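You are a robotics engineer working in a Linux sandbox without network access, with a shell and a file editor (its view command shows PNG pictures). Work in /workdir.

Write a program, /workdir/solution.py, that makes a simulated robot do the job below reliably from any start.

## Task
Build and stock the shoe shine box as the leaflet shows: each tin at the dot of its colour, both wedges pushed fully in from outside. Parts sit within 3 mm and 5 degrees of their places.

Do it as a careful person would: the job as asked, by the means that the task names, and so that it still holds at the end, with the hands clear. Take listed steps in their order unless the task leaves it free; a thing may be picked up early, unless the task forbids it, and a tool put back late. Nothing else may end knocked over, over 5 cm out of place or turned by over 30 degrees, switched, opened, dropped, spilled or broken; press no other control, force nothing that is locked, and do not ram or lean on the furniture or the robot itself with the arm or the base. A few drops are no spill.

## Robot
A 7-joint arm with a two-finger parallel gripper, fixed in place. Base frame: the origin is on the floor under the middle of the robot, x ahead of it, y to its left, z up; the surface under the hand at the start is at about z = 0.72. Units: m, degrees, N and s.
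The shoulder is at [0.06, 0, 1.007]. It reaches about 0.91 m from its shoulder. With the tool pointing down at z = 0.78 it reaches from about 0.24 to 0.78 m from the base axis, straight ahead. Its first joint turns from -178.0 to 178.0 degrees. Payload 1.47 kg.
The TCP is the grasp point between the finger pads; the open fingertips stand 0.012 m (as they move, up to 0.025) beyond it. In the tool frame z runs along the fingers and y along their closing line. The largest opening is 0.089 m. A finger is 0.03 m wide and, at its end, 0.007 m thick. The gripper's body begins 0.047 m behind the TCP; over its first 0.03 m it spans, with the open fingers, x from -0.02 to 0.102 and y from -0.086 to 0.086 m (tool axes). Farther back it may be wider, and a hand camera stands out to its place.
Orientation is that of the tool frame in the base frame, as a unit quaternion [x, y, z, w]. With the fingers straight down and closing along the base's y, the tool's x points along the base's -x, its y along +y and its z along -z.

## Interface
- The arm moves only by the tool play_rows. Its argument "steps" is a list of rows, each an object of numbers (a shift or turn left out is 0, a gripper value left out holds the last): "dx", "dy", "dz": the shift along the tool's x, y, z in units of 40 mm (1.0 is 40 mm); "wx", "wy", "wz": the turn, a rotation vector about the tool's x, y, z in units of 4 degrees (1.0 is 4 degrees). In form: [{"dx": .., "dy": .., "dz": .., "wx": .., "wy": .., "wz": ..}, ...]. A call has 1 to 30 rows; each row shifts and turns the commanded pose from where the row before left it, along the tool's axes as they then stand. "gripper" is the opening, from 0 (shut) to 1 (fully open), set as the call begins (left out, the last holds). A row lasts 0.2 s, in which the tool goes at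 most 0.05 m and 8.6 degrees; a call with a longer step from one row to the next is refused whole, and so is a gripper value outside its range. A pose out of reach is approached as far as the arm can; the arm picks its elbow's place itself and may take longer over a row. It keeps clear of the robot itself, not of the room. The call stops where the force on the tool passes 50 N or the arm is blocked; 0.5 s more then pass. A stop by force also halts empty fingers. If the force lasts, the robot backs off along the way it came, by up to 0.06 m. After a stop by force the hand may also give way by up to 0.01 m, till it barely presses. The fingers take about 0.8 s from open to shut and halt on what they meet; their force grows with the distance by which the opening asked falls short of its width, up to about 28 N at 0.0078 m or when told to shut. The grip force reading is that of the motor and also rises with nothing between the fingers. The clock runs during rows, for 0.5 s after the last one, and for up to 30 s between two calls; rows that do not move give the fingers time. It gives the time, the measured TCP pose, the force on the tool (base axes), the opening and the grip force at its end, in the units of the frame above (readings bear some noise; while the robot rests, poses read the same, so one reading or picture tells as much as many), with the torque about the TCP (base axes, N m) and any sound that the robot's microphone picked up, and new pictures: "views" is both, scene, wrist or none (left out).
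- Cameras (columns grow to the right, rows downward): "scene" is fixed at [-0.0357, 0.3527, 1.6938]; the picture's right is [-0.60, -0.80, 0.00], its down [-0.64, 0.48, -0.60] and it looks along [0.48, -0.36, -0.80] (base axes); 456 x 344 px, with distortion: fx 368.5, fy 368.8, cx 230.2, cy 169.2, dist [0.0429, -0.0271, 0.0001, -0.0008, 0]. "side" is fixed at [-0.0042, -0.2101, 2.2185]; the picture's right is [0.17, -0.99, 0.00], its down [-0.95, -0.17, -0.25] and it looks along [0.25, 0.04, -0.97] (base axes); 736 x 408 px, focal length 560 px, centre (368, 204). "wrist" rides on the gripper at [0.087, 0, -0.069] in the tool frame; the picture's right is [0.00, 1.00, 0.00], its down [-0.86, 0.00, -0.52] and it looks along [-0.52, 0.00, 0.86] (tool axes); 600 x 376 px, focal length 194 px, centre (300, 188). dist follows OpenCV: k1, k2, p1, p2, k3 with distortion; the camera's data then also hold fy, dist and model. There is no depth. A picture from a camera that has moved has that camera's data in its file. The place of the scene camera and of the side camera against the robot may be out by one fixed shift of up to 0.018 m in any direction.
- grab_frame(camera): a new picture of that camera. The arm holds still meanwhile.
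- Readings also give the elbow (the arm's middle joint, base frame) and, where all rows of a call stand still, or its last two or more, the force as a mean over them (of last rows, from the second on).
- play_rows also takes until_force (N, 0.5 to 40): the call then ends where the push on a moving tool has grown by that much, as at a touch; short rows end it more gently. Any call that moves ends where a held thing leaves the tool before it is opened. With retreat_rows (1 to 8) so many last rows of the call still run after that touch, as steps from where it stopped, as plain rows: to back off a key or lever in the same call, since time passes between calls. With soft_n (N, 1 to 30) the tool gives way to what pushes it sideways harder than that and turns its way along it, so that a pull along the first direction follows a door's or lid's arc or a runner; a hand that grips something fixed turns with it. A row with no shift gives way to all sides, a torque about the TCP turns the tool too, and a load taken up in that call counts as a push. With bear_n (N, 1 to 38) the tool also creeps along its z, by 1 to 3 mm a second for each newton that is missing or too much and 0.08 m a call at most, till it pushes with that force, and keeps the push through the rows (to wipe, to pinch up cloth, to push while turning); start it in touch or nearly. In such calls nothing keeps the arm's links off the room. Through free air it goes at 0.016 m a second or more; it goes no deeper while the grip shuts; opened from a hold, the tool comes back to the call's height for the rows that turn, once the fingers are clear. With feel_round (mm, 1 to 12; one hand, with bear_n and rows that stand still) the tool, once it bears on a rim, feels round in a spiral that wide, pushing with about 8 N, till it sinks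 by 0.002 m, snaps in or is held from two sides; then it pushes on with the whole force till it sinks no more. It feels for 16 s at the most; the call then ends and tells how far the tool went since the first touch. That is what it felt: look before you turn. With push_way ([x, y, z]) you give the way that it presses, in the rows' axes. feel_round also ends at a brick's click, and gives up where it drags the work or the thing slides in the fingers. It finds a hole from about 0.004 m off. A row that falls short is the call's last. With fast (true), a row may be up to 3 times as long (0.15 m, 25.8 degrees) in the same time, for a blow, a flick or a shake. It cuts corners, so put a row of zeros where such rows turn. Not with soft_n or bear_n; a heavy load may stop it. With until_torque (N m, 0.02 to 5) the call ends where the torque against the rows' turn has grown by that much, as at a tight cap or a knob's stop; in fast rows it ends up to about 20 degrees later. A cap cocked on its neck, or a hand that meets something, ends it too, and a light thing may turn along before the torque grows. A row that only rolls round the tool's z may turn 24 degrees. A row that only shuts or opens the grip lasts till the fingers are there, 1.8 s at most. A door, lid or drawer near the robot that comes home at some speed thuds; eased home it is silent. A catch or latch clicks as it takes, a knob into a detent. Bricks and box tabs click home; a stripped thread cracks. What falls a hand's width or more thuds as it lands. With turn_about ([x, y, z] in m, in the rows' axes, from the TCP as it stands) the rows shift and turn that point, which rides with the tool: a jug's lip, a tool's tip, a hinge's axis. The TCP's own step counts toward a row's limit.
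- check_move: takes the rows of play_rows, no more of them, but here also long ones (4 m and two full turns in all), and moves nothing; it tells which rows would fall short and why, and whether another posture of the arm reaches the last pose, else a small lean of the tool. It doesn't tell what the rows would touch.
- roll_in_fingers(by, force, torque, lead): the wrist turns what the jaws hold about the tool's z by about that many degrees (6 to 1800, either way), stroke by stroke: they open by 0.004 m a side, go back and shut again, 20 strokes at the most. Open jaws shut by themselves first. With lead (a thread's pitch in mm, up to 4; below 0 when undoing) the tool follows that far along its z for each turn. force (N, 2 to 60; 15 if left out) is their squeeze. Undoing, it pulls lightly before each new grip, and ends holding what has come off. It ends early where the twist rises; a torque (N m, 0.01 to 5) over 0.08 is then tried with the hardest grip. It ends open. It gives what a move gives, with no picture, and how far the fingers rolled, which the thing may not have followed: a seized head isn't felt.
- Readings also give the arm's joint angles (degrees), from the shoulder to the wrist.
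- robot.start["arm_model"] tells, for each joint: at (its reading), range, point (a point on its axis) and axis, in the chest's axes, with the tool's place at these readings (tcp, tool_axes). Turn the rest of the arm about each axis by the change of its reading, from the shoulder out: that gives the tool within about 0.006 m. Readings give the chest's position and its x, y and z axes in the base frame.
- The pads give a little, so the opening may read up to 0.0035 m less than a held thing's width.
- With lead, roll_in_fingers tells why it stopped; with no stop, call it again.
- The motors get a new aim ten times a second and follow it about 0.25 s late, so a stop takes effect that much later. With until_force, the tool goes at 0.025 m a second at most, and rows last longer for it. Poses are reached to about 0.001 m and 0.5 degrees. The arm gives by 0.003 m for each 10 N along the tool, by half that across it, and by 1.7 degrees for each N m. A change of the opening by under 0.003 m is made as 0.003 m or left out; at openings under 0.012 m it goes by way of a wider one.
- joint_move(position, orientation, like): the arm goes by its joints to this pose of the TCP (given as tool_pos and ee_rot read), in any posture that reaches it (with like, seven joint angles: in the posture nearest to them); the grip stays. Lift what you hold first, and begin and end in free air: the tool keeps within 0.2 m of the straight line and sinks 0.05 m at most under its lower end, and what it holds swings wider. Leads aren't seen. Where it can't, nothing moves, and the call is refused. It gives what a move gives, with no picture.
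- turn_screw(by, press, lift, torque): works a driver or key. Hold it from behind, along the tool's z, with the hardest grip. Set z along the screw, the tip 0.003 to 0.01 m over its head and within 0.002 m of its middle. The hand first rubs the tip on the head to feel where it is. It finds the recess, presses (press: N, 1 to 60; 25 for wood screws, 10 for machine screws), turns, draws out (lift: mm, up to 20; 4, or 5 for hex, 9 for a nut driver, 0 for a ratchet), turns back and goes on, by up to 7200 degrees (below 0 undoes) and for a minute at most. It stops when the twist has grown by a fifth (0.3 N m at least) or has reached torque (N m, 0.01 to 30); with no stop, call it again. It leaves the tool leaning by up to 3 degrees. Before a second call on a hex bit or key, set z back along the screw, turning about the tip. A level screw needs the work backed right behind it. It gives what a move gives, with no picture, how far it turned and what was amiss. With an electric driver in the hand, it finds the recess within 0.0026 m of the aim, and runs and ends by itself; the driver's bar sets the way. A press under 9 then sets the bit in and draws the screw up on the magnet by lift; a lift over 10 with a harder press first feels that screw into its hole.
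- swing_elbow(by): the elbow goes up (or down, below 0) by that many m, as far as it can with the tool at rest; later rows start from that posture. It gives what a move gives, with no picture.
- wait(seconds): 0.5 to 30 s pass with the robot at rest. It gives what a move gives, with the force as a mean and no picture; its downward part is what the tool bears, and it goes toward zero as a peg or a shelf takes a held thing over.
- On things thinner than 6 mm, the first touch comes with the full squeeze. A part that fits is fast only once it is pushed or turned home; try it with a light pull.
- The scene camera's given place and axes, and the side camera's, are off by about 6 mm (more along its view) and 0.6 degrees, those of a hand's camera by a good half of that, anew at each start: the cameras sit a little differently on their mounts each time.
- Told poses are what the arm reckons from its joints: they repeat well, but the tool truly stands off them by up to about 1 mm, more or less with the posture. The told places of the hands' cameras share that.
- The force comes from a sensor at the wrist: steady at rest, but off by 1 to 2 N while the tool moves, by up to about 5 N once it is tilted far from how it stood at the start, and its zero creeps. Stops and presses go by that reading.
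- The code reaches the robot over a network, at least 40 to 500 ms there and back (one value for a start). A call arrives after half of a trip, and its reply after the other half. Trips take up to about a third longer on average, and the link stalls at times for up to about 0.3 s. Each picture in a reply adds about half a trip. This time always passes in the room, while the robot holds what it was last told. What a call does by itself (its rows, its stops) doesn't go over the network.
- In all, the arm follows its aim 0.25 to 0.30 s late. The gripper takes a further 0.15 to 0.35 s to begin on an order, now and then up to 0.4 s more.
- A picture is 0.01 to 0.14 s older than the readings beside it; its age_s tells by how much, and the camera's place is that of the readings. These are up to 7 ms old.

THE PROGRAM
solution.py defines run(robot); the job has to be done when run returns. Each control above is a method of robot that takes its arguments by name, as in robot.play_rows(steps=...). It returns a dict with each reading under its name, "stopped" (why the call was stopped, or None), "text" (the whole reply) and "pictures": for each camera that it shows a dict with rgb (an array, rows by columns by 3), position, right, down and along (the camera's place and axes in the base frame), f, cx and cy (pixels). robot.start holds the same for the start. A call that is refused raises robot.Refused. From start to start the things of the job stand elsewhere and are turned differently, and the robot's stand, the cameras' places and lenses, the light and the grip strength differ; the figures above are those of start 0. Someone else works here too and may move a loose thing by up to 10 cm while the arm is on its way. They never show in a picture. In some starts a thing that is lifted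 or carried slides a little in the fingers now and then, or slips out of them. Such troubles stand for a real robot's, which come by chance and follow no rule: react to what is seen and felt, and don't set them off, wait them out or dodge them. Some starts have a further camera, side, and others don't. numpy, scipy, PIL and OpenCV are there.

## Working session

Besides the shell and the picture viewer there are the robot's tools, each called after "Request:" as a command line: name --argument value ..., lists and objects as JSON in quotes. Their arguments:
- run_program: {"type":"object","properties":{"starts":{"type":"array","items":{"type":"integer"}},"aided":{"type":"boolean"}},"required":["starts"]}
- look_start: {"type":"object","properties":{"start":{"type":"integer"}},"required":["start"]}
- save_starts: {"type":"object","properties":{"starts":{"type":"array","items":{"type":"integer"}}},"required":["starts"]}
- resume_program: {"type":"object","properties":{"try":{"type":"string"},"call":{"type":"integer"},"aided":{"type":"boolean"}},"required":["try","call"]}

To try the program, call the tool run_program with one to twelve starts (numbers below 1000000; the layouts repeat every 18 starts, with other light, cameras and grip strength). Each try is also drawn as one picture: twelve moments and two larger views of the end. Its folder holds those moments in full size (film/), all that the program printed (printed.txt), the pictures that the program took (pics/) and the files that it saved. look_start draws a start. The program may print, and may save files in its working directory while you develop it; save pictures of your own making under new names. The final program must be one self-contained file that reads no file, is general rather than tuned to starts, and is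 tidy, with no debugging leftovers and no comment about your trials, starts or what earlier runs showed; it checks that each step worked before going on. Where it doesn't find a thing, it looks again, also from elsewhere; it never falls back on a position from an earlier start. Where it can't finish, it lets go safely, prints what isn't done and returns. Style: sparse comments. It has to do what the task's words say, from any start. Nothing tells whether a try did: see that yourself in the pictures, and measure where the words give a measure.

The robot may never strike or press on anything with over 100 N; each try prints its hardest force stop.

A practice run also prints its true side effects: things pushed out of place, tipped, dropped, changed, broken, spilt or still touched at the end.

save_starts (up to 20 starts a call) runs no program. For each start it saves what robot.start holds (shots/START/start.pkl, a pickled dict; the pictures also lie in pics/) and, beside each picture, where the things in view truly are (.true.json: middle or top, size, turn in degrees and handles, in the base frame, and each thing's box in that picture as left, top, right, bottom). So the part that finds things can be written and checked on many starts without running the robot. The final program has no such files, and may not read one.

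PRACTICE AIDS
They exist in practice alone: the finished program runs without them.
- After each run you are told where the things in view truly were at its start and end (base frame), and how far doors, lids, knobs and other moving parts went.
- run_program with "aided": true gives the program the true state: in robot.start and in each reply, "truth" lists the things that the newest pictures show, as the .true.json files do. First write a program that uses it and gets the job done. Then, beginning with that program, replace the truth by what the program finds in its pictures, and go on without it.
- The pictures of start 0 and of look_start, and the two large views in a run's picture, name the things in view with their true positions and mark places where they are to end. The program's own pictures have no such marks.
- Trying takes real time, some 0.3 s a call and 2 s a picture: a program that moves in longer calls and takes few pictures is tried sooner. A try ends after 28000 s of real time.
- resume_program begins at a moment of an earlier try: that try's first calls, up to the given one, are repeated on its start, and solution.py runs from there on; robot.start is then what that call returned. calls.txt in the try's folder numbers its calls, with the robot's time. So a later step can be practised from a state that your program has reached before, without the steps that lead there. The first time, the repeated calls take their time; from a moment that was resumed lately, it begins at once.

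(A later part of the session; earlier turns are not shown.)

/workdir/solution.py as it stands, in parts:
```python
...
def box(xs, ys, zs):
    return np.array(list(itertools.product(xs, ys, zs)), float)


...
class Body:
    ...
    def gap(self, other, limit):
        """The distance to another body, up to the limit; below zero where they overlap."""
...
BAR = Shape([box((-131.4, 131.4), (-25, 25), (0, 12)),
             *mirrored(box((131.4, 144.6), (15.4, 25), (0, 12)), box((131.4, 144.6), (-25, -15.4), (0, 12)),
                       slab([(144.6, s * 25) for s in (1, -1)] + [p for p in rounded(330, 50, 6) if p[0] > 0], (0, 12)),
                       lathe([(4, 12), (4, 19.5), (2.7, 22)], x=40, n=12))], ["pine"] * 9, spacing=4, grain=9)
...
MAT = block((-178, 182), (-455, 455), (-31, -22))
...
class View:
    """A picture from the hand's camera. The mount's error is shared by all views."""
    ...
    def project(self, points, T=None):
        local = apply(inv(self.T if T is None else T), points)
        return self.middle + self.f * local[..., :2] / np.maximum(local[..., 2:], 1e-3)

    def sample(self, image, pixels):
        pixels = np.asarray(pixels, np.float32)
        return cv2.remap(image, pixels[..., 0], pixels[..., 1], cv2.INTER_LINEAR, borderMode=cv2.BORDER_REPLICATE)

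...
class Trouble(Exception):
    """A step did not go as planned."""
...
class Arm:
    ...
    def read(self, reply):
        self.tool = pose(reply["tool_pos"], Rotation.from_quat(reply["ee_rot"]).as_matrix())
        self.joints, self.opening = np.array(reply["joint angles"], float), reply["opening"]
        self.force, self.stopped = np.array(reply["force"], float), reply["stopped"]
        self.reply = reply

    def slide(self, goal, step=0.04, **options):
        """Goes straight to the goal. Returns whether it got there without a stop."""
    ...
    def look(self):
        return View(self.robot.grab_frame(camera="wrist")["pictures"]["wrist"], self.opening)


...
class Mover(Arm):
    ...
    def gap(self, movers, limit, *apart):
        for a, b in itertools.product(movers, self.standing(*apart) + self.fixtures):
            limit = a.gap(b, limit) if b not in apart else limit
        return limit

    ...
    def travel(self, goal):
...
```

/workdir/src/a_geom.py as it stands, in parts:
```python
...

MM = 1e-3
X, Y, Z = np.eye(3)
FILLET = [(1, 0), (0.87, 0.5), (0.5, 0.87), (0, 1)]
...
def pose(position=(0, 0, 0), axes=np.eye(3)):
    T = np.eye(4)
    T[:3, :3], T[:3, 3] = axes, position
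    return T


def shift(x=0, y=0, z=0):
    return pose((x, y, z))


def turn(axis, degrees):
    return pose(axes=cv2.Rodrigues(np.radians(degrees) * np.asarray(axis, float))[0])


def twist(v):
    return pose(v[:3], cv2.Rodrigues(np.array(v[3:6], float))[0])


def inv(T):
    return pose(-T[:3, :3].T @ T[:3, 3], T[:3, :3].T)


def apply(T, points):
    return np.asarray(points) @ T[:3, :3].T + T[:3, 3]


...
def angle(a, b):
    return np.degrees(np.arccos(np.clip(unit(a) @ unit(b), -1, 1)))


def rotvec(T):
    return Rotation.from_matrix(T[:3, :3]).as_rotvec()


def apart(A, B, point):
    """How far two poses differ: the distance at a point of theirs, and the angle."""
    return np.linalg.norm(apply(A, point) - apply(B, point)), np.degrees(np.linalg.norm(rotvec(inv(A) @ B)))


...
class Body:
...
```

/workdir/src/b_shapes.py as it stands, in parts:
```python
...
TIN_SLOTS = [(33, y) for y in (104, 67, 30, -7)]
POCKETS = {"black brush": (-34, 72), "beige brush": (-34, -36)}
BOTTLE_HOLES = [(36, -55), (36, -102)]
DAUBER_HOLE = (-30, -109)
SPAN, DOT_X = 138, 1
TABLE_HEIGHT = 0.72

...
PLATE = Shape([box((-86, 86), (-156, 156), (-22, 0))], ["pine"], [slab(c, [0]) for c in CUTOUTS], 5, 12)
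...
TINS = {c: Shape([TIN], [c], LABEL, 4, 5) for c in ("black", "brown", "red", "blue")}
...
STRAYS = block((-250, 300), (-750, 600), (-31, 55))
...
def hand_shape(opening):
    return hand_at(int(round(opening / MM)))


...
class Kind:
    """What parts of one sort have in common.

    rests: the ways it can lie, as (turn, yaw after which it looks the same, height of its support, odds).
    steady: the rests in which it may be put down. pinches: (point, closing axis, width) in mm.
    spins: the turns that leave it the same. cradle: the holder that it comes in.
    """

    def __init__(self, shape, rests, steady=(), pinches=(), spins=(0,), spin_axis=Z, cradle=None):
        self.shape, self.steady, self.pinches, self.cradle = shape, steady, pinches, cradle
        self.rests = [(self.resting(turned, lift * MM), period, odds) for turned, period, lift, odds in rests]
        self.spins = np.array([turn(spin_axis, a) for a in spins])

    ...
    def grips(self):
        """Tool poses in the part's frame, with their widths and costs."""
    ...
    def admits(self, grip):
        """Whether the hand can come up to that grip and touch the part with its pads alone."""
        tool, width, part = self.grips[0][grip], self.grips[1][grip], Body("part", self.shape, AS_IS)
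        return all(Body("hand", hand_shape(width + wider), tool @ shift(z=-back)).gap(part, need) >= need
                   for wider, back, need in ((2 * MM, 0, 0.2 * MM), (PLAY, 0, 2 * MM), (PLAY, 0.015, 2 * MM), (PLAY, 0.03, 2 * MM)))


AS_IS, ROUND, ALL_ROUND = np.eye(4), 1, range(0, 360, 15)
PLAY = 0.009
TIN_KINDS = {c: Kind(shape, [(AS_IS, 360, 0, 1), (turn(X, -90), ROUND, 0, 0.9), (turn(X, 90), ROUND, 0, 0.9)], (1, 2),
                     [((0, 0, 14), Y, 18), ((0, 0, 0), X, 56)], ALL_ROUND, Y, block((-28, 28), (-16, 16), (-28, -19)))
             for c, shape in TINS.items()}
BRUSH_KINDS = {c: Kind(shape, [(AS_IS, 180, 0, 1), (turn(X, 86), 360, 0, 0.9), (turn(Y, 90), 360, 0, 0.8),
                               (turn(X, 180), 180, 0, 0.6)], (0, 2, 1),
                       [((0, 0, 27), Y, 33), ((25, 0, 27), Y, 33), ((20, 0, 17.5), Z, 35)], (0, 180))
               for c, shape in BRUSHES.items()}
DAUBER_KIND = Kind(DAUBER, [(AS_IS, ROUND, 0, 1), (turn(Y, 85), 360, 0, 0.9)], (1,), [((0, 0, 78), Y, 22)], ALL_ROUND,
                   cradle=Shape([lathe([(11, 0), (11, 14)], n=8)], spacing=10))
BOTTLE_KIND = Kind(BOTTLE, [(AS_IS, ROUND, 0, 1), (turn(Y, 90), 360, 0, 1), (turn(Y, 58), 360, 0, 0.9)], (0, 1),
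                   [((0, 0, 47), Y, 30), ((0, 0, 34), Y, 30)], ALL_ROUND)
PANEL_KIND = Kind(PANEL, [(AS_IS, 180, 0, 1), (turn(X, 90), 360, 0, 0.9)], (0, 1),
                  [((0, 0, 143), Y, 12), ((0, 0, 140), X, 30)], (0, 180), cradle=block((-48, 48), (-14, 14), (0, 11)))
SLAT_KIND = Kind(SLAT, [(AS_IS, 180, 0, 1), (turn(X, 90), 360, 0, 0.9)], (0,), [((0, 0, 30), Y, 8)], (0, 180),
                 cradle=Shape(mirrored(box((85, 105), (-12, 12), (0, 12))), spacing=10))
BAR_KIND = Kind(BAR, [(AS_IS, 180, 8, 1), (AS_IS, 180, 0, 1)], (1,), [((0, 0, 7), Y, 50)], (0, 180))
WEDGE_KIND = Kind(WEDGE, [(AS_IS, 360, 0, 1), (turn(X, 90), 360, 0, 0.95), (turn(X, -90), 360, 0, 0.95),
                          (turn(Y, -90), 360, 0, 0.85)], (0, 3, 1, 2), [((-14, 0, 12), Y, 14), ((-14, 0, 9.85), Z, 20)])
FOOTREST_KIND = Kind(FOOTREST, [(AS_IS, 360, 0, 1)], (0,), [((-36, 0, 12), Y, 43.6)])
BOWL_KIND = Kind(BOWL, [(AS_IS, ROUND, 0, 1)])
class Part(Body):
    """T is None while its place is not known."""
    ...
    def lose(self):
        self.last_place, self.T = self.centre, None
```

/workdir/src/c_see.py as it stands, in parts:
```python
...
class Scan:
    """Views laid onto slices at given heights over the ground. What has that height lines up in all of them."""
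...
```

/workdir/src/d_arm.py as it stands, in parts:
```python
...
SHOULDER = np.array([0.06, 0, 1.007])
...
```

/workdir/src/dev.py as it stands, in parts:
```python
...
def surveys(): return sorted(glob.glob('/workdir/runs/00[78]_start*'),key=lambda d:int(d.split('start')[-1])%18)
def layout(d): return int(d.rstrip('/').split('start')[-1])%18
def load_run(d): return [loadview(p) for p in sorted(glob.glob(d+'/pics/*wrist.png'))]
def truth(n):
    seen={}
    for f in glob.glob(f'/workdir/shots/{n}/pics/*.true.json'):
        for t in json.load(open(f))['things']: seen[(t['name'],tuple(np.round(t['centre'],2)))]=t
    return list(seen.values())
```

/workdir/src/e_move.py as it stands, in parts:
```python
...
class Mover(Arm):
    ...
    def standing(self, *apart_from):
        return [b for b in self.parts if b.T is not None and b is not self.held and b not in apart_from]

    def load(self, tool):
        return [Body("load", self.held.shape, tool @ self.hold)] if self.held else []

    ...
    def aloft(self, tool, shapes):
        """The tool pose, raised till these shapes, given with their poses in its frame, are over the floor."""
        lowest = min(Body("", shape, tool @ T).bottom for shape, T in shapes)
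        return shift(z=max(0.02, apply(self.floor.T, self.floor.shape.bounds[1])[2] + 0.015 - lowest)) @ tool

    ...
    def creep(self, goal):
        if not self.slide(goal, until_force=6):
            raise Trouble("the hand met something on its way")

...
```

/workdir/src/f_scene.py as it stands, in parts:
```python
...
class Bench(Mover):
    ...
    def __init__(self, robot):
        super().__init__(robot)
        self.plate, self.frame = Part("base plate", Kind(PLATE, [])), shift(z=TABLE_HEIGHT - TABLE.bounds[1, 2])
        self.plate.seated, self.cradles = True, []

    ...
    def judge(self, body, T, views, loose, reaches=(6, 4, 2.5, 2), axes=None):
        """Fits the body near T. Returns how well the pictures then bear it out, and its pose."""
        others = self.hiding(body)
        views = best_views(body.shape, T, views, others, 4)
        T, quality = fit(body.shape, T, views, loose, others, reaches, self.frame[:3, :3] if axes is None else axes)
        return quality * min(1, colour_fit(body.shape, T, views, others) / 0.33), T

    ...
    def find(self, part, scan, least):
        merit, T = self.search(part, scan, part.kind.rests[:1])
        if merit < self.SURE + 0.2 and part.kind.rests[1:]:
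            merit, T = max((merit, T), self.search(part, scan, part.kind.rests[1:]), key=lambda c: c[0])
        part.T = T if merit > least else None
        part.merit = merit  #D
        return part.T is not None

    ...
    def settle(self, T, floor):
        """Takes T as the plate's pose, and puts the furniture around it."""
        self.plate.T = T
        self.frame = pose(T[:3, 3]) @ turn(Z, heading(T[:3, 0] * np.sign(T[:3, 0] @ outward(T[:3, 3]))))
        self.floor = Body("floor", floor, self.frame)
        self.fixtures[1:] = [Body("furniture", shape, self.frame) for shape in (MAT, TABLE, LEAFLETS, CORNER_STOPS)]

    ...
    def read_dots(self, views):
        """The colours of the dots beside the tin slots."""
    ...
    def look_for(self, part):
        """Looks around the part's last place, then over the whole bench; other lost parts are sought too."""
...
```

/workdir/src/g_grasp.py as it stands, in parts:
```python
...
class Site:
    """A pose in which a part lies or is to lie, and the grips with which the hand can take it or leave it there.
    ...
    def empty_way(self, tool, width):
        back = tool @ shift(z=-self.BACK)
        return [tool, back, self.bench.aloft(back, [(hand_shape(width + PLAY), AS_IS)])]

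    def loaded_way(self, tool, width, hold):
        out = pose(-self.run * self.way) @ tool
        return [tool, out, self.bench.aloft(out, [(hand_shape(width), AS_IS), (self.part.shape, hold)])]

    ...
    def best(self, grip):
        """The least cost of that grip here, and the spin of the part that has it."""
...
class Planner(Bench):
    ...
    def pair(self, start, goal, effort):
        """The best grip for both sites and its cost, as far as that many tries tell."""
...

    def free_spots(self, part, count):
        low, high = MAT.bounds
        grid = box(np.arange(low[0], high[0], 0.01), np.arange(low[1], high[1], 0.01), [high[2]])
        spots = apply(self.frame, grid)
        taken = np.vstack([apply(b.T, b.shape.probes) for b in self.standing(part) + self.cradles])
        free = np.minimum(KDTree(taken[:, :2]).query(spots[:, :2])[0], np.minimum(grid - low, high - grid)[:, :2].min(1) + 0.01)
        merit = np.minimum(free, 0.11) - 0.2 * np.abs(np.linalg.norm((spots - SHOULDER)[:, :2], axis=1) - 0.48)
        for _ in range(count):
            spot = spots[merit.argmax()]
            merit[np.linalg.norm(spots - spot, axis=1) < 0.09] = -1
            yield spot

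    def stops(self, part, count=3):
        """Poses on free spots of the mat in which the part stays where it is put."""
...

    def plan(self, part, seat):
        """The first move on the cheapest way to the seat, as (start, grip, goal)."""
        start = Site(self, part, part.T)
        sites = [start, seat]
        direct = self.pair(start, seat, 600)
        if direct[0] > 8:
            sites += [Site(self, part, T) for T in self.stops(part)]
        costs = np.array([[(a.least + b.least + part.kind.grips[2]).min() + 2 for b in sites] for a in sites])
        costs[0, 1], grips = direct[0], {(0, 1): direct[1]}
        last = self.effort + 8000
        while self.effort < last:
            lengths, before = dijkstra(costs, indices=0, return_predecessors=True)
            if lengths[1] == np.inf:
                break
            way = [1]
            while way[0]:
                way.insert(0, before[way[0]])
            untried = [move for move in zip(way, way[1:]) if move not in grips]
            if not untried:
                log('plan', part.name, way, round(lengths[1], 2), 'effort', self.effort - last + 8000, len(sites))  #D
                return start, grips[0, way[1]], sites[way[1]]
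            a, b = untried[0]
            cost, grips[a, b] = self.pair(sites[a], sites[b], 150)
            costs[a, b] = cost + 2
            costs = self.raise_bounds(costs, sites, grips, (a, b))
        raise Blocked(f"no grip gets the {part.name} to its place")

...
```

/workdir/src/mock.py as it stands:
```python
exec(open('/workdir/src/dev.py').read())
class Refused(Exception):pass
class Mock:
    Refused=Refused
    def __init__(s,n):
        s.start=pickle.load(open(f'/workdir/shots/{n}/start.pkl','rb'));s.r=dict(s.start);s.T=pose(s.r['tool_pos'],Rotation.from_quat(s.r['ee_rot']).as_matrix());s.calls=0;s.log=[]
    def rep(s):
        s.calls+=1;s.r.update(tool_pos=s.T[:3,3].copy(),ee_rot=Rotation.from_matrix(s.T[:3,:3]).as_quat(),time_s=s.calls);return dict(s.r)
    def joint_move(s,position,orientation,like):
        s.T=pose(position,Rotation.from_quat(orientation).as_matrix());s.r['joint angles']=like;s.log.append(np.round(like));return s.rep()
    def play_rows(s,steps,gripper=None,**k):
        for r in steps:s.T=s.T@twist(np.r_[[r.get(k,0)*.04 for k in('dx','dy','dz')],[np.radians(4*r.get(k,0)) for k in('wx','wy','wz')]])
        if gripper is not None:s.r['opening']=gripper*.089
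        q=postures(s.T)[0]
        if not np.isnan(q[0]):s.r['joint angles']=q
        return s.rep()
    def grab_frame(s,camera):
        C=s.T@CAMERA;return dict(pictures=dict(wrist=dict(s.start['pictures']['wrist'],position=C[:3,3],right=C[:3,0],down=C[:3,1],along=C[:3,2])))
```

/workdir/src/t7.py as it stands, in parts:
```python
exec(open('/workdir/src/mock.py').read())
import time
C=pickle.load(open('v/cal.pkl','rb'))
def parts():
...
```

```bash
cd /workdir; cat > src/h_job.py <<'E'


# ---------------------------------------------------------------- the job

class Seat:
    """Where one of some like parts belongs: at a pose in the anchor's frame, reached along way over the length run."""

    def __init__(self, name, choices, anchor, place, yaw, run, way=-Z):
        self.name, self.choices, self.anchor, self.part = name, choices, anchor, None
        self.local, self.run, self.local_way = pose(MM * np.array(place)) @ turn(Z, yaw), run * MM, way

    @property
    def T(self):
        return self.anchor.part.T @ self.local

    @property
    def way(self):
        return self.anchor.part.T[:3, :3] @ self.local_way


class Job(Planner):
    def __init__(self, robot):
        super().__init__(robot)
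        self.steps, self.origin = [], None

    def prepare(self):
        tins = {c: Part(f"{c} tin", kind) for c, kind in TIN_KINDS.items()}
        brushes = {c: Part(f"{c} brush", BRUSH_KINDS[c]) for c in ("red", "beige", "black")}
        bar, footrest, dauber = Part("top bar", BAR_KIND), Part("footrest", FOOTREST_KIND), Part("dauber", DAUBER_KIND)
        slats, panels, bottles, wedges = ([Part(name, kind), Part(name, kind)] for name, kind in (
            ("slat", SLAT_KIND), ("end panel", PANEL_KIND), ("bottle", BOTTLE_KIND), ("wedge", WEDGE_KIND)))
        dots = self.survey([bar, *slats, *panels, footrest, Part("bowl", BOWL_KIND), *brushes.values(), *bottles,
                            *list(tins.values())[::-1], dauber, *wedges])
        base = Seat("base plate", [], None, (0, 0, 0), 0, 0)
        base.part = self.plate
        ends = [Seat("end panel", panels, base, (0, y, -DEPTH), yaw, DEPTH) for y, yaw in ((SPAN, 0), (-SPAN, 180))]
        top = Seat("top bar", [bar], base, (0, 0, 118 - DEPTH), 90, 37)
        self.steps = [
            [Seat(f"{c} tin", [tins[c]], base, (x, y, 28 - DEPTH), 0, DEPTH) for c, (x, y) in zip(dots, TIN_SLOTS)],
            [Seat(f"{c} brush", [brushes[c]], base, (x, y, -DEPTH), 90, DEPTH) for c, (x, y) in POCKETS.items()]
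            + [Seat("bottle", bottles, base, (x, y, -DEPTH), 0, DEPTH) for x, y in BOTTLE_HOLES]
            + [Seat("dauber", [dauber], base, (*DAUBER_HOLE, -DEPTH), 0, DEPTH)],
            ends,
            [Seat("slat", slats, base, (x, 0, 36 - DEPTH), 90, 34) for x in (72, -72)],
            [top],
            [Seat("wedge", wedges, end, (0, -1.3, 130.5), -90, 28.3, -Y) for end in ends],
            [Seat("footrest", [footrest], top, (0, 0, 12), 180, 10)]]

    def confirm(self, part, views):
        """Takes a new look at the part that is to be picked, and refines its pose."""
        views.append(self.look())
        merit, T = self.judge(part, part.T, views[-1:], (3, 3, 0.5, 1, 1, 3))
        log('  confirm', round(merit, 2), show(inv(part.T) @ T))  #D
        if merit < 0.25 or apart(T, part.T, part.shape.centre)[0] > 0.004:
            part.lose()
            raise Trouble(f"the {part.name} is not where it was")
        part.T = self.judge(part, T, views, (1, 1, 0.4, 0.4, 0.4, 1), (3, 2, 2))[1]

    def take(self, site, grip):
        part, spin, views = site.part, site.best(grip)[1], []
        tool, width = (values[grip] for values in part.kind.grips[:2])
        log('take', part.name, 'grip', show(tool), 'tilt', round(angle((part.T @ spin @ tool)[:3, 2], -Z)), 't', self.reply['time_s'])  #D
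        self.travel(site.empty_way(part.T @ spin @ tool, width)[2])
        self.grip(width + PLAY)
        self.confirm(part, views)
        self.creep(site.empty_way(part.T @ spin @ tool, width)[1])
        self.confirm(part, views)
        self.creep(part.T @ spin @ tool)
        self.grip(0)
        log('  gripped', self.opening, self.force)  #D
        if abs(self.opening - width) > 0.004:
            self.grip(width + PLAY)
            self.slide(self.aim @ shift(z=-site.BACK))
            part.lose()
            raise Trouble(f"the fingers missed the {part.name}")
        off = inv(self.tool) @ part.T @ spin @ tool
        self.held, self.width, self.origin = part, width, site
        self.hold = twist(np.r_[off[:3, 3] * (1, 0, 1), rotvec(off) * (0, 1, 0)]) @ inv(tool)
        self.slide(shift(z=0.015) @ self.aim, 0.005)
        self.rise()

    def rise(self):
        shapes = [(hand_shape(self.opening), AS_IS)] + ([(self.held.shape, self.hold)] if self.held else [])
        self.slide(self.aloft(self.aim, shapes))

    def gauge(self, view):
        """Measures anew how the held part sits in the fingers."""
        part, tool = self.held, view.hand.T
        known = tool @ self.hold
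        merit, T = self.judge(part, known, [view], (5, 0.4, 5, 0.3, 5, 0.3), (12, 8, 5, 3, 2), tool[:3, :3])
        distance, turned = apart(T, known, apply(inv(self.hold), (0, 0, 0.01)))
        slid = distance > 1.5 * MM or turned > 1.5
        fine, T2 = self.judge(part, T if slid else known, [view], (0.3, 0.3, 0.3, 0.2, 0.3, 0.2), (2.5, 2), tool[:3, :3])
        log('  gauge', round(merit, 2), show(inv(tool) @ T @ inv(self.hold)), round(fine, 2), show(inv(tool) @ T2 @ inv(self.hold)), 'SLID' * int(slid))  #D
        self.hold = inv(tool) @ T2

    def sight(self, seat):
        view, anchor = self.look(), seat.anchor.part
        self.gauge(view)
        merit, T = self.judge(anchor, anchor.T, [view], (0.7, 0.7, 0.3, 0.05, 0.05, 0.15), (4, 2.5, 2))
        log('  anchor', round(merit, 2), show(inv(anchor.T) @ T))  #D
        if merit > self.LIKELY:
            anchor.T = T

    def release(self, site):
        part = self.held
        part.T, self.held = self.tool @ self.hold, None
        self.grip(self.width + PLAY)
        self.slide(self.aim @ shift(z=-site.BACK), 0.01)
        self.rise()

    def put_down(self, site, spin):
        self.travel(site.loaded_way(site.T @ spin @ inv(self.hold), self.width, self.hold)[2])
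        self.gauge(self.look())
        tool = site.T @ spin @ inv(self.hold)
        self.creep(shift(z=0.01) @ tool)
        self.slide(shift(z=-0.003) @ tool, 0.003, until_force=3)
        log('  put down', show(inv(site.T @ spin) @ self.tool @ self.hold))  #D
        part = self.held
        self.release(site)
        merit, T = self.judge(part, site.T, [self.look()], (5, 5, 1, 4, 4, 6), (10, 6, 4, 2.5, 2))
        log('  lies', round(merit, 2), show(inv(site.T) @ T))  #D
        part.T = T
        if merit < self.SURE:
            part.lose()

    def insert(self, seat, site, spin):
        def tool(out):
            return pose(-out * seat.way) @ seat.T @ spin @ inv(self.hold)

        def error():
            return show(inv(spin @ inv(spin)) @ inv(seat.T) @ self.tool @ self.hold @ inv(spin))

        self.travel(site.loaded_way(tool(0), self.width, self.hold)[2])
        self.sight(seat)
        self.slide(shift(z=self.aim[2, 3] - tool(seat.run + 0.004)[2, 3]) @ tool(seat.run + 0.004))
        self.creep(tool(seat.run + 0.004))
        self.sight(seat)
        for attempt in range(6):
            self.slide(tool(seat.run + 0.003))
            before = error()
            self.slide(tool(-0.004), 0.004, until_force=4)
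            left = (tool(0) - self.tool)[:3, 3] @ seat.way
            log('  insert', before, error(), 'left', round(left * 1e3, 1), self.force, bool(self.stopped))  #D
            if left < 0.003:
                break
            if attempt:
                self.read(self.robot.play_rows(steps=[{}] * 3, bear_n=10, feel_round=3, push_way=(seat.way @ self.tool[:3, :3]).tolist()))
                self.aim = self.tool
                left = (tool(0) - self.tool)[:3, 3] @ seat.way
                log('  feel', error(), self.force, self.reply['text'][:0], self.stopped, self.reply['time_s'])  #D
                if left < 0.003:
                    break
        else:
            raise Trouble(f"the {seat.name} does not go in")
        part = self.held
        self.release(site)
        merit, T = self.judge(part, seat.T, [self.look()], (2, 2, 2, 2, 2, 2))
        log('  seated', round(merit, 2), show(inv(seat.T) @ T))  #D
        part.T, part.seated, seat.part = seat.T, True, part

    def fill(self, seat):
        loose = [part for part in seat.choices if not part.seated]
        part = min(loose, key=lambda p: np.inf if p.T is None else np.linalg.norm(p.centre - seat.T[:3, 3]))
        for _ in range(6):
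            if part.T is None:
                self.look_for(part)
            site = Site(self, part, seat.T, seat.way, seat.run + 0.004)
            start, grip, goal = self.plan(part, site)
            self.take(start, grip)
            if goal is site:
                return self.insert(seat, site, site.best(grip)[1])
            self.put_down(goal, goal.best(grip)[1])
        raise Trouble(f"the {part.name} could not be turned the right way")

    def withdraw(self):
        """Lets go of what is held and lifts the hand clear."""
        self.slide(shift(z=0.01) @ self.aim, 0.005)
        self.rise()
        if self.held:
            site = self.origin
            spin = min(self.held.kind.spins, key=lambda s: apart(site.T @ s, self.taken_at, (0, 0, 0))[1])
            self.put_down(site, spin)

    def build(self):
        for step in self.steps:
            pending = list(step)
            for _ in range(5 + 2 * len(step)):
                try:
                    self.fill(pending[0])
                    pending.pop(0)
                except Trouble as trouble:
                    print(f"Trying again: {trouble}.")
                    self.withdraw()
                    if isinstance(trouble, Blocked):
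                        pending.append(pending.pop(0))
                if not pending:
                    break
            else:
                raise Trouble(f"the {pending[0].name} could not be fitted")


def run(robot):
    job = Job(robot)
    try:
        job.prepare()
        job.build()
    except Trouble as trouble:
        print(f"Stopped: {trouble}.")
    log('time', job.reply['time_s'], 'cpu', round(time.process_time()))  #D
E
python - <<'E'
p='/workdir/src/b_shapes.py';s=open(p).read()
s=s.replace("SPAN, DOT_X = 138, 1\n","SPAN, DEPTH, DOT_X = 138, 14, 1\n")
s=s.replace('POCKETS = {"black brush": (-34, 72), "beige brush": (-34, -36)}','POCKETS = {"black": (-34, 72), "beige": (-34, -36)}')
open(p,'w').write(s)
p='/workdir/src/h_job.py';s=open(p).read()
s=s.replace("        self.slide(shift(z=0.015) @ self.aim, 0.005)\n","        self.taken_at = self.tool @ self.hold\n        self.slide(shift(z=0.015) @ self.aim, 0.005)\n")
open(p,'w').write(s)
p='/workdir/src/a_geom.py';s=open(p).read()
s=s.replace('''MM = 1e-3
''','''import time  #D
np.set_printoptions(precision=2, suppress=True, linewidth=200)  #D
def log(*a): print(*a, flush=True)  #D
def show(T): return '(%s)' % ' '.join('%.1f' % v for v in np.r_[T[:3, 3] * 1e3, np.degrees(rotvec(T))])  #D
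MM = 1e-3
''')
open(p,'w').write(s)
p='/workdir/src/g_grasp.py';s=open(p).read()
s=s.replace("            a, b = untried[0]\n","            (a, b), self.effort = untried[0], self.effort + 1\n")
open(p,'w').write(s)
E
cat > src/build.py <<'E'
import sys,glob
final='final' in sys.argv
s=''.join(open(f).read() for f in sorted(glob.glob('/workdir/src/[a-h]_*.py')))
for f in sys.argv[1:]:
    if f!='final': s+='\n\n'+open('/workdir/src/'+f).read()
if final: s=''.join(l for l in s.splitlines(True) if not l.rstrip().endswith('#D'))
compile(s,'solution.py','exec');open('/workdir/solution.py','w').write(s);print(len(s.splitlines()),'lines')
E
cat > src/t9.py <<'E'
# offline: find parts from survey pictures, then plan the whole job on the mock robot
exec(open('/workdir/src/mock.py').read())
C=pickle.load(open('v/cal.pkl','rb'));D={layout(d):d for d in surveys()}
class J(Job):
    def survey(s,parts):
        s.settle(P,STRAYS);s.parts=[s.plate]+parts
        f=f'v/parts{n}.pkl'
        if not os.path.exists(f):
            sc=Scan(V,s.frame,*s.REGION,s.ground)
            for p in parts:s.find(p,sc,s.LIKELY)
            tr=truth(n);print('found',[(p.name[:7],round(p.merit,2),-1 if p.T is None else round(1e3*min([np.linalg.norm(p.centre-np.array(x['centre'])-[0,0,P[2,3]-.751]) for x in tr if all(w in x['name'] for w in p.name.split())] or [0]))) for p in parts],s.read_dots(V[:4]))
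            pickle.dump([p.T for p in parts],open(f,'wb'))
        for p,T in zip(parts,pickle.load(open(f,'rb'))):
            p.T=T
            if p.kind.cradle:s.cradles.append(Body('cradle',p.kind.cradle,T))
        return list(TINS)
    def take(s,site,grip):
        part,spin=site.part,site.best(grip)[1];G,w=part.kind.grips[0][grip],part.kind.grips[1][grip]
        s.travel(site.empty_way(part.T@spin@G,w)[2]);s.grip(w);s.held,s.hold,s.width=part,inv(G),w
        s.slide(part.T@spin@G);s.o=f'{part.name} tilt {angle(s.tool[:3,2],-Z):.0f} c{site.best(grip)[0]:.1f} g{part.kind.grips[2][grip]:.1f}';s.rise()
    def put_down(s,site,spin,seat=None):
        t=site.T@spin@inv(s.hold);s.travel(site.loaded_way(t,s.width,s.hold)[2]);s.slide(t);p=s.held
        out.append(s.o+f' -> {angle(s.tool[:3,2],-Z):.0f}'+('' if seat else ' STOP'));s.release(site);p.T=site.T
        if seat:p.seated,seat.part=True,p
    def insert(s,seat,site,spin):s.put_down(site,spin,seat)
    def withdraw(s):s.held=None
verbose='-v' in sys.argv
for n in map(int,[a for a in sys.argv[1:] if a!='-v']):
    V=load_run(D[n])[3:];P,View.mount=C[n];t=time.time();out=[]
    View.pine=np.median(np.vstack([v.sample(v.linear,v.project(apply(P,PLATE.skin[PLATE.normal[:,2]>.9]))[None])[0] for v in V[:4]]),0)
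    log=(lambda *a:print(*a)) if verbose else (lambda *a:None)
    j=J(Mock(n));j.prepare()
    try:j.build()
    except Trouble as e:print('STOPPED',e)
    print(n,round(time.time()-t),'s',j.robot.calls,'calls:','; '.join(o for o in out if verbose or not ('tilt 0' in o and o.endswith('-> 0') and float(o.split(' c')[-1].split()[0])<1.5)),flush=True)
E
sed -i 's/^def show(T):return np.r_.*$//' src/dev.py
export OMP_NUM_THREADS=1 OPENBLAS_NUM_THREADS=1; timeout 500 python src/t9.py 0 -v 2>&1 | tail -40
```

```text
dots [[0.185 0.221 0.022 0.001]
 [0.    0.819 0.031 0.   ]
 [0.    0.    0.854 0.   ]
 [0.    0.    0.    0.946]]
found [('top bar', 0.75, 1), ('slat', 0.78, 1), ('slat', 0.66, 0), ('end pan', 0.67, 1), ('end pan', 0.53, 1), ('footres', 0.69, 0), ('bowl', 0.61, 0), ('red bru', 0.54, 0), ('beige b', 0.78, 0), ('black b', 0.77, 0), ('bottle', 0.8, 2), ('bottle', 0.72, 1), ('blue ti', 0.69, 1), ('red tin', 0.59, 1), ('brown t', 0.73, 1), ('black t', 0.62, 1), ('dauber', 0.49, 3), ('wedge', 0.79, 0), ('wedge', 0.79, 0)] ('black', 'brown', 'red', 'blue')
plan black tin [np.int32(0), 1] 0.41 effort 0 2
plan brown tin [np.int32(0), 1] 1.07 effort 0 2
plan red tin [np.int32(0), 1] 1.09 effort 0 2
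plan blue tin [np.int32(0), 1] 0.82 effort 0 2
plan black brush [np.int32(0), 1] 0.95 effort 0 2
plan beige brush [np.int32(0), 1] 0.82 effort 0 2
plan bottle [np.int32(0), 1] 0.01 effort 0 2
plan bottle [np.int32(0), 1] 0.12 effort 0 2
plan dauber [np.int32(0), 1] 0.02 effort 0 2
plan end panel [np.int32(0), 1] 0.08 effort 0 2
plan end panel [np.int32(0), 1] 0.16 effort 0 2
plan slat [np.int32(0), 1] 0.35 effort 0 2
plan slat [np.int32(0), 1] 0.52 effort 0 2
Trying again: no grip gets the top bar to its place.
Trying again: no grip gets the top bar to its place.
Trying again: no grip gets the top bar to its place.
Trying again: no grip gets the top bar to its place.
Trying again: no grip gets the top bar to its place.
Trying again: no grip gets the top bar to its place.
Trying again: no grip gets the top bar to its place.
STOPPED the top bar could not be fitted
0 35 s 157 calls: black tin tilt 0 c0.4 g0.0 -> 0; brown tin tilt 2 c0.2 g0.6 -> 0; red tin tilt 1 c0.4 g0.0 -> 0; blue tin tilt 0 c0.1 g0.0 -> 0; black brush tilt 2 c0.1 g0.3 -> 0; beige brush tilt 1 c0.1 g0.3 -> 0; bottle tilt 1 c0.0 g0.0 -> 0; bottle tilt 1 c0.0 g0.0 -> 0; dauber tilt 1 c0.0 g0.0 -> 0; end panel tilt 0 c0.1 g0.0 -> 0; end panel tilt 0 c0.1 g0.0 -> 0; slat tilt 0 c0.1 g0.0 -> 0; slat tilt 1 c0.2 g0.0 -> 0
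```

```bash
cd /workdir; export OMP_NUM_THREADS=1 OPENBLAS_NUM_THREADS=1; sed -i 's/costs\[0, 1\], grips = direct\[0\], /costs[0, 1], grips = direct[0] + 2, /; s/way.insert(0, before\[way\[0\]\])/way.insert(0, int(before[way[0]]))/' src/g_grasp.py; python - <<'E'
exec(open('/workdir/src/dev.py').read())
for k in (BAR_KIND,WEDGE_KIND,FOOTREST_KIND,TIN_KINDS['red'],BRUSH_KINDS['red'],BOTTLE_KIND,DAUBER_KIND,PANEL_KIND,SLAT_KIND):
    print(sum(k.admits(g) for g in range(len(k.grips[0]))),len(k.grips[0]))
k=BAR_KIND
g=[i for i in range(len(k.grips[0])) if k.grips[0][i][2,2]<-.99][5]
print(show(k.grips[0][g]))
for w,b in ((.002,0),(PLAY,0),(PLAY,.015),(PLAY,.03)):print(Body('',hand_shape(.05+w),k.grips[0][g]@shift(z=-b)).gap(Body('',BAR,AS_IS),.01))
print(BAR.bounds)
E
```

```text
502 960
1920 1920
561 960
1920 1920
2530 2880
1920 1920
840 960
1044 1920
426 960
(-0.0 0.0 20.6 0.0 180.0 0.0)
0.0009999999999999974
0.004499999999999997
0.004499999999999997
0.01
[[-0.165 -0.025  0.   ]
 [ 0.165  0.025  0.022]]
```

```bash
cd /workdir; export OMP_NUM_THREADS=1 OPENBLAS_NUM_THREADS=1; cat > /tmp/d.py <<'E'
import sys;sys.argv=['x','0']
src=open('/workdir/src/t9.py').read().replace("j.build()","j.build()").replace("def withdraw(s):s.held=None","def withdraw(s):raise Trouble('x')")
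exec(src)
seat=j.steps[4][0];part=seat.choices[0]
for site in (Site(j,part,part.T),Site(j,part,seat.T,seat.way,seat.run+.004)):
    k=part.kind;o=np.argsort(site.least+k.grips[2])[:4];print(np.isfinite(site.least).sum())
    for g in o:
        sp=site.costs[:,g].argmin();t=site.tools[sp,g];h=Body('',hand_shape(.059),t)
        print(show(k.grips[0][g]),site.least[g],k.admits(g),site.best(g)[0],[(b.name,round(h.gap(b,.005)*1e3,1)) for b in site.obstacles if h.gap(b,.005)<.005])
E
python /tmp/d.py | tail -12
```

```text
STOPPED x
0 17 s 157 calls: brown tin tilt 2 c0.2 g0.6 -> 0; red tin tilt 1 c0.4 g0.0 -> 0; black brush tilt 2 c0.1 g0.3 -> 0; beige brush tilt 1 c0.1 g0.3 -> 0; bottle tilt 1 c0.0 g0.0 -> 0; bottle tilt 1 c0.0 g0.0 -> 0; dauber tilt 1 c0.0 g0.0 -> 0; slat tilt 1 c0.2 g0.0 -> 0
220
(-0.0 0.0 15.6 0.0 180.0 0.0) 0.20791655413969118 True inf [('slat', np.float64(-0.1)), ('furniture', np.float64(1.8))]
(-0.0 0.0 15.6 180.0 -0.0 0.0) 0.20791655413969132 True inf [('slat', np.float64(-0.1)), ('furniture', np.float64(1.8))]
(-6.0 0.0 15.6 0.0 180.0 0.0) 0.20633882818644514 True inf [('slat', np.float64(-0.1)), ('furniture', np.float64(1.8))]
(6.0 0.0 15.6 180.0 -0.0 0.0) 0.20633882818644528 True inf [('slat', np.float64(-0.1)), ('furniture', np.float64(1.8))]
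212
(-0.0 0.0 15.6 180.0 -0.0 0.0) 0.1986124822059414 True 0.1986124822059414 []
(-0.0 0.0 15.6 0.0 180.0 0.0) 0.1986124822059415 True 0.1986124822059415 []
(-6.0 0.0 15.6 0.0 180.0 0.0) 0.19640269079746217 True 0.19640269079746217 []
(6.0 0.0 15.6 180.0 -0.0 0.0) 0.1964026907974622 True 0.1964026907974622 []
```

```bash
cd /workdir; export OMP_NUM_THREADS=1 OPENBLAS_NUM_THREADS=1; python - <<'E'
p='/workdir/src/g_grasp.py';s=open(p).read()
i=s.index('    def free_spots(');j=s.index('    def plan(')
s=s[:i]+'''    def stops(self, part, rests, count=3):
        """Poses on free spots of the mat in which the part stays where it is put."""
        (x0, y0, _), (x1, y1, height) = MAT.bounds
        spots = box(np.arange(x0, x1, 0.01), np.arange(y0, y1, 0.01), [height])
        taken = KDTree(np.vstack([apply(inv(self.frame) @ b.T, b.shape.probes)[:, :2] for b in self.standing(part) + self.cradles]))
        free = taken.query(spots[:, :2])[0]
        cells = KDTree(spots[:, :2])
        remote = np.abs(np.linalg.norm((apply(self.frame, spots) - SHOULDER)[:, :2], axis=1) - 0.48)
        for rest, period, _ in (part.kind.rests[i] for i in rests):
            for yaw in range(0, period, 30):
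                T = turn(Z, yaw) @ rest
                footprint = spots[:, None, :2] + np.unique(np.round(apply(T, part.shape.probes)[:, :2] / 0.01), axis=0) * 0.01
                on_mat = ((footprint > (x0 + MM, y0 + MM)) & (footprint < (x1, y1))).all((1, 2))
                clear = free[cells.query(footprint[on_mat])[1]].min(1)
                merit = np.where(clear > 0.018, np.minimum(clear, 0.09) - 0.2 * remote[on_mat], -np.inf)
                for _ in range(count):
                    if len(merit) and merit.max() > -np.inf:
                        spot = spots[on_mat][merit.argmax()]
                        merit[np.linalg.norm(spots[on_mat] - spot, axis=1) < 0.09] = -np.inf
                        yield self.frame @ pose(spot) @ T

    def plan_aside(self, part, ghosts):
        """If the part would be hard to take with these bodies in place, a move that gets it out of their way."""
        def shut_in(T):
            site = Site(self, part, T)
            site.obstacles += ghosts
            return site

        here = shut_in(part.T)
        cost = self.pair(here, here, 300)[0]
        if cost > 8:
            start = Site(self, part, part.T)
            moves = [(*self.pair(start, goal, 60), goal) for goal in map(shut_in, self.stops(part, part.kind.steady[:1]))]
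            least, grip, goal = min(moves + [(np.inf, None, None)], key=lambda move: move[0])
            log('aside', part.name, cost, least, len(moves))  #D
            if least < cost - 3:
                return start, grip, goal
        return None

'''+s[j:]
s=s.replace("for T in self.stops(part)]","for T in self.stops(part, part.kind.steady)]")
s=s.replace('''                footprint = spots[:, None, :2] + np.unique(np.round(apply(T, part.shape.probes)[:, :2] / 0.01), axis=0) * 0.01
                on_mat = ((footprint > (x0 + MM, y0 + MM)) & (footprint < (x1, y1))).all((1, 2))
                clear = free[cells.query(footprint[on_mat])[1]].min(1)
                merit = np.where(clear > 0.018, np.minimum(clear, 0.09) - 0.2 * remote[on_mat], -np.inf)
                for _ in range(count):
                    if len(merit) and merit.max() > -np.inf:
                        spot = spots[on_mat][merit.argmax()]
                        merit[np.linalg.norm(spots[on_mat] - spot, axis=1) < 0.09] = -np.inf
''','''                cells = np.round(apply(T, part.shape.probes)[:, :2] / 0.01).astype(int)
                middle = np.abs(cells).max(0)
                footprint = np.zeros(2 * middle + 1, bool)
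                footprint[tuple((cells + middle).T)] = True
                clear = ndimage.minimum_filter(free, footprint=footprint, mode="constant").ravel()
                merit = np.where(clear > 0.018, np.minimum(clear, 0.09) - 0.2 * remote, -np.inf)
                for _ in range(count):
                    if merit.max() > -np.inf:
                        spot = spots[merit.argmax()]
                        merit[np.linalg.norm(spots - spot, axis=1) < 0.09] = -np.inf
''')
s=s.replace('''        spots = box(np.arange(x0, x1, 0.01), np.arange(y0, y1, 0.01), [height])
''','''        xs, ys = np.arange(x0 + 0.01, x1 - 0.005, 0.01), np.arange(y0 + 0.01, y1 - 0.005, 0.01)
        spots = box(xs, ys, [height])
''')
s=s.replace('''        free = taken.query(spots[:, :2])[0]
        cells = KDTree(spots[:, :2])
''','''        free = taken.query(spots[:, :2])[0].reshape(len(xs), len(ys))
''')
open(p,'w').write(s)
p='/workdir/src/h_job.py';s=open(p).read()
s=s.replace('''        return self.anchor.part.T @ self.local
''','''        return self.anchor.part.T @ self.local
''')
s=s.replace('''    def withdraw(self):''','''    def make_way(self, step):
        """Moves aside the parts of later steps that this one would shut in."""
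        ghosts = [Body(seat.name, seat.choices[0].shape, seat.T) for seat in step]
        later = self.steps[self.steps.index(step) + 1:]
        for part in self.standing():
            near = any(part.gap(ghost, 0.1) < 0.1 for ghost in ghosts)
            if near and any(part in seat.choices for seats in later for seat in seats):
                move = self.plan_aside(part, ghosts)
                if move:
                    start, grip, goal = move
                    self.take(start, grip)
                    self.put_down(goal, goal.best(grip)[1])

    def withdraw(self):''')
s=s.replace('''                try:
                    self.fill(pending[0])''','''                try:
                    if len(pending) == len(step):
                        self.make_way(step)
                    self.fill(pending[0])''')
open(p,'w').write(s)
E
(timeout 560 python src/t9.py 0 1 2 5 7 9 10 > /tmp/a.txt 2>&1 &  timeout 560 python src/t9.py 11 12 13 14 15 16 17 > /tmp/b.txt 2>&1; wait); cat /tmp/a.txt /tmp/b.txt | grep -v '^found' | cut -c1-900 | uniq; grep -h ^found /tmp/a.txt /tmp/b.txt | python -c "
import sys,re
for l in sys.stdin: print([m for m in re.findall(r\"\('([\w ]+)', ([\d.]+), (-?\d+)\)\",l) if float(m[1])<.48 or int(m[2])>3 or int(m[2])<0], l.strip()[-36:])"
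```

```text
0 22 s 215 calls: brown tin tilt 2 c0.2 g0.6 -> 0; red tin tilt 1 c0.4 g0.0 -> 0; black brush tilt 2 c0.1 g0.3 -> 0; beige brush tilt 1 c0.1 g0.3 -> 0; bottle tilt 1 c0.0 g0.0 -> 0; bottle tilt 1 c0.0 g0.0 -> 0; dauber tilt 1 c0.0 g0.0 -> 0; top bar tilt 0 c0.2 g1.0 -> 0 STOP; slat tilt 1 c0.2 g0.0 -> 0; wedge tilt 1 c0.1 g2.0 -> 0; footrest tilt 30 c1.4 g2.2 -> 30
1 46 s 235 calls: black tin tilt 1 c0.1 g0.0 -> 0; black brush tilt 3 c0.1 g0.3 -> 0; beige brush tilt 7 c0.3 g0.3 -> 0; bottle tilt 2 c1.0 g3.2 -> 0 STOP; bottle tilt 45 c1.9 g1.2 -> 45; dauber tilt 2 c0.1 g0.0 -> 0; top bar tilt 1 c0.2 g1.9 -> 0 STOP; wedge tilt 15 c0.7 g2.2 -> 15 STOP; slat tilt 1 c0.1 g0.0 -> 0; footrest tilt 1 c0.0 g1.0 -> 0
Trying again: no grip gets the wedge to its place.
STOPPED the wedge could not be fitted
2 50 s 204 calls: black tin tilt 2 c0.4 g0.0 -> 0; brown tin tilt 2 c0.4 g0.0 -> 0; red tin tilt 1 c0.1 g0.0 -> 0; blue tin tilt 15 c0.4 g0.0 -> 0; black brush tilt 1 c0.2 g0.3 -> 0; beige brush tilt 1 c0.2 g0.3 -> 0; bottle tilt 16 c0.7 g1.3 -> 15 STOP; bottle tilt 45 c2.0 g1.2 -> 45; dauber tilt 1 c0.0 g0.0 -> 0; top bar tilt 1 c0.2 g1.0 -> 0 STOP; slat tilt 1 c0.1 g0.0 -> 0; slat tilt 1 c0.2 g0.0 -> 0; wedge tilt 1 c0.3 g2.0 -> 0
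5 31 s 215 calls: black tin tilt 1 c0.8 g0.0 -> 0; brown tin tilt 2 c0.2 g0.6 -> 0; red tin tilt 2 c0.2 g0.6 -> 0; black brush tilt 1 c0.1 g0.3 -> 0; beige brush tilt 1 c0.1 g0.3 -> 0; bottle tilt 11 c1.1 g0.0 -> 60; dauber tilt 15 c0.2 g0.0 -> 15; top bar tilt 0 c0.2 g1.0 -> 0 STOP; slat tilt 1 c0.2 g0.0 -> 0; wedge tilt 1 c2.0 g1.3 -> 0; wedge tilt 1 c0.1 g2.0 -> 0
7 36 s 231 calls: black tin tilt 1 c0.1 g0.0 -> 0; brown tin tilt 15 c0.6 g0.0 -> 0; blue tin tilt 30 c1.1 g0.0 -> 0; black brush tilt 6 c0.2 g0.3 -> 0; beige brush tilt 2 c0.3 g0.9 -> 0; bottle tilt 15 c0.2 g0.0 -> 15; dauber tilt 15 c0.2 g0.0 -> 15; end panel tilt 15 c0.3 g0.0 -> 15; top bar tilt 0 c0.2 g1.9 -> 0 STOP; wedge tilt 2 c0.3 g1.0 -> 0 STOP; wedge tilt 1 c0.6 g1.3 -> 0
Trying again: no grip gets the wedge to its place.
STOPPED the wedge could not be fitted
9 50 s 191 calls: black tin tilt 1 c0.3 g0.0 -> 0; brown tin tilt 2 c0.1 g0.0 -> 0; red tin tilt 1 c0.3 g0.0 -> 0; black brush tilt 1 c0.2 g0.3 -> 0; beige brush tilt 1 c0.0 g0.3 -> 0; top bar tilt 1 c0.2 g1.0 -> 0 STOP; slat tilt 1 c0.1 g0.0 -> 0; wedge tilt 1 c0.3 g2.0 -> 0
Trying again: no grip gets the beige brush to its place.
STOPPED the beige brush could not be fitted
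10 39 s 100 calls: red tin tilt 1 c0.4 g0.0 -> 0; blue tin tilt 15 c0.4 g0.0 -> 0; dauber tilt 15 c0.2 g0.0 -> 15
Trying again: no grip gets the wedge to its place.
STOPPED the wedge could not be fitted
11 67 s 206 calls: black tin tilt 2 c0.5 g0.0 -> 0; brown tin tilt 2 c0.2 g0.6 -> 0; black brush tilt 44 c2.3 g2.6 -> 45 STOP; black brush tilt 45 c1.8 g1.3 -> 45; beige brush tilt 3 c0.2 g0.3 -> 0; bottle tilt 15 c0.2 g0.0 -> 15; dauber tilt 1 c0.1 g0.0 -> 0; top bar tilt 0 c0.2 g1.0 -> 0 STOP; wedge tilt 2 c0.1 g2.0 -> 0
Trying again: the bottle was not found.
STOPPED the bottle could not be fitted
12 64 s 248 calls: brown tin tilt 15 c0.6 g0.0 -> 0; blue tin tilt 15 c0.4 g0.0 -> 0; beige brush tilt 2 c0.3 g0.3 -> 0; bottle tilt 2 c0.2 g0.6 -> 0 STOP; bottle tilt 30 c0.8 g1.2 -> 60
13 38 s 213 calls: black tin tilt 1 c0.4 g0.0 -> 0; blue tin tilt 1 c0.4 g0.0 -> 0; beige brush tilt 1 c0.1 g0.3 -> 0; top bar tilt 0 c0.2 g1.0 -> 0 STOP; slat tilt 1 c0.1 g0.0 -> 0; wedge tilt 1 c2.1 g1.3 -> 0; footrest tilt 1 c0.1 g1.0 -> 0
14 38 s 229 calls: black tin tilt 2 c0.4 g0.0 -> 0; brown tin tilt 3 c0.2 g0.6 -> 0; black brush tilt 10 c0.3 g0.3 -> 0; beige brush tilt 4 c0.2 g0.3 -> 0; bottle tilt 1 c0.0 g0.0 -> 0; dauber tilt 1 c0.0 g0.0 -> 0; top bar tilt 1 c0.2 g1.9 -> 0 STOP; wedge tilt 15 c1.6 g1.2 -> 15 STOP; slat tilt 1 c0.1 g0.0 -> 0; slat tilt 1 c0.1 g0.0 -> 0; wedge tilt 1 c1.0 g1.3 -> 0
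Trying again: the top bar was not found.
STOPPED the top bar could not be fitted
15 67 s 265 calls: black tin tilt 1 c0.6 g0.0 -> 0; brown tin tilt 2 c0.2 g0.6 -> 0; black brush tilt 1 c0.1 g0.3 -> 0; beige brush tilt 45 c2.7 g1.2 -> 45 STOP; beige brush tilt 30 c0.8 g1.3 -> 60; bottle tilt 30 c2.0 g1.2 -> 30; bottle tilt 2 c0.3 g0.6 -> 0 STOP; bottle tilt 30 c0.9 g1.2 -> 60; dauber tilt 15 c0.3 g0.0 -> 15
16 67 s 266 calls: black tin tilt 1 c0.1 g0.0 -> 0; brown tin tilt 1 c0.4 g0.0 -> 0; red tin tilt 1 c0.1 g0.0 -> 0; black brush tilt 31 c1.8 g1.2 -> 60 STOP; black brush tilt 45 c1.7 g1.3 -> 45; beige brush tilt 1 c0.4 g0.3 -> 0; bottle tilt 16 c0.7 g1.0 -> 15 STOP; bottle tilt 45 c2.3 g1.2 -> 45; bottle tilt 0 c0.2 g0.9 -> 0 STOP; bottle tilt 45 c2.3 g1.2 -> 45; top bar tilt 1 c0.2 g1.9 -> 0 STOP; slat tilt 15 c0.3 g0.0 -> 15; wedge tilt 0 c2.1 g1.3 -> 0; wedge tilt 2 c0.6 g2.0 -> 0 STOP
17 34 s 214 calls: brown tin tilt 15 c0.6 g0.0 -> 0; blue tin tilt 30 c1.0 g0.0 -> 0; black brush tilt 15 c0.9 g1.3 -> 15; beige brush tilt 1 c0.2 g0.3 -> 0; top bar tilt 0 c0.2 g1.0 -> 0 STOP; slat tilt 1 c0.1 g0.0 -> 0; wedge tilt 2 c1.1 g1.3 -> 0; footrest tilt 6 c0.0 g0.3 -> 0
[] )] ('black', 'brown', 'red', 'blue')
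[] )] ('black', 'brown', 'red', 'blue')
[] )] ('black', 'brown', 'red', 'blue')
[] )] ('black', 'brown', 'red', 'blue')
[] )] ('black', 'brown', 'red', 'blue')
[] )] ('black', 'brown', 'red', 'blue')
[] )] ('black', 'brown', 'red', 'blue')
[('bottle', '0.34', '-1')] )] ('black', 'brown', 'red', 'blue')
[] )] ('black', 'brown', 'red', 'blue')
[] )] ('black', 'brown', 'red', 'blue')
[('top bar', '0.27', '-1'), ('beige b', '0.74', '4')] )] ('black', 'brown', 'red', 'blue')
[] )] ('black', 'brown', 'red', 'blue')
[] )] ('black', 'brown', 'red', 'blue')
```

```bash
cd /workdir; python src/build.py
```

```text
1387 lines
```

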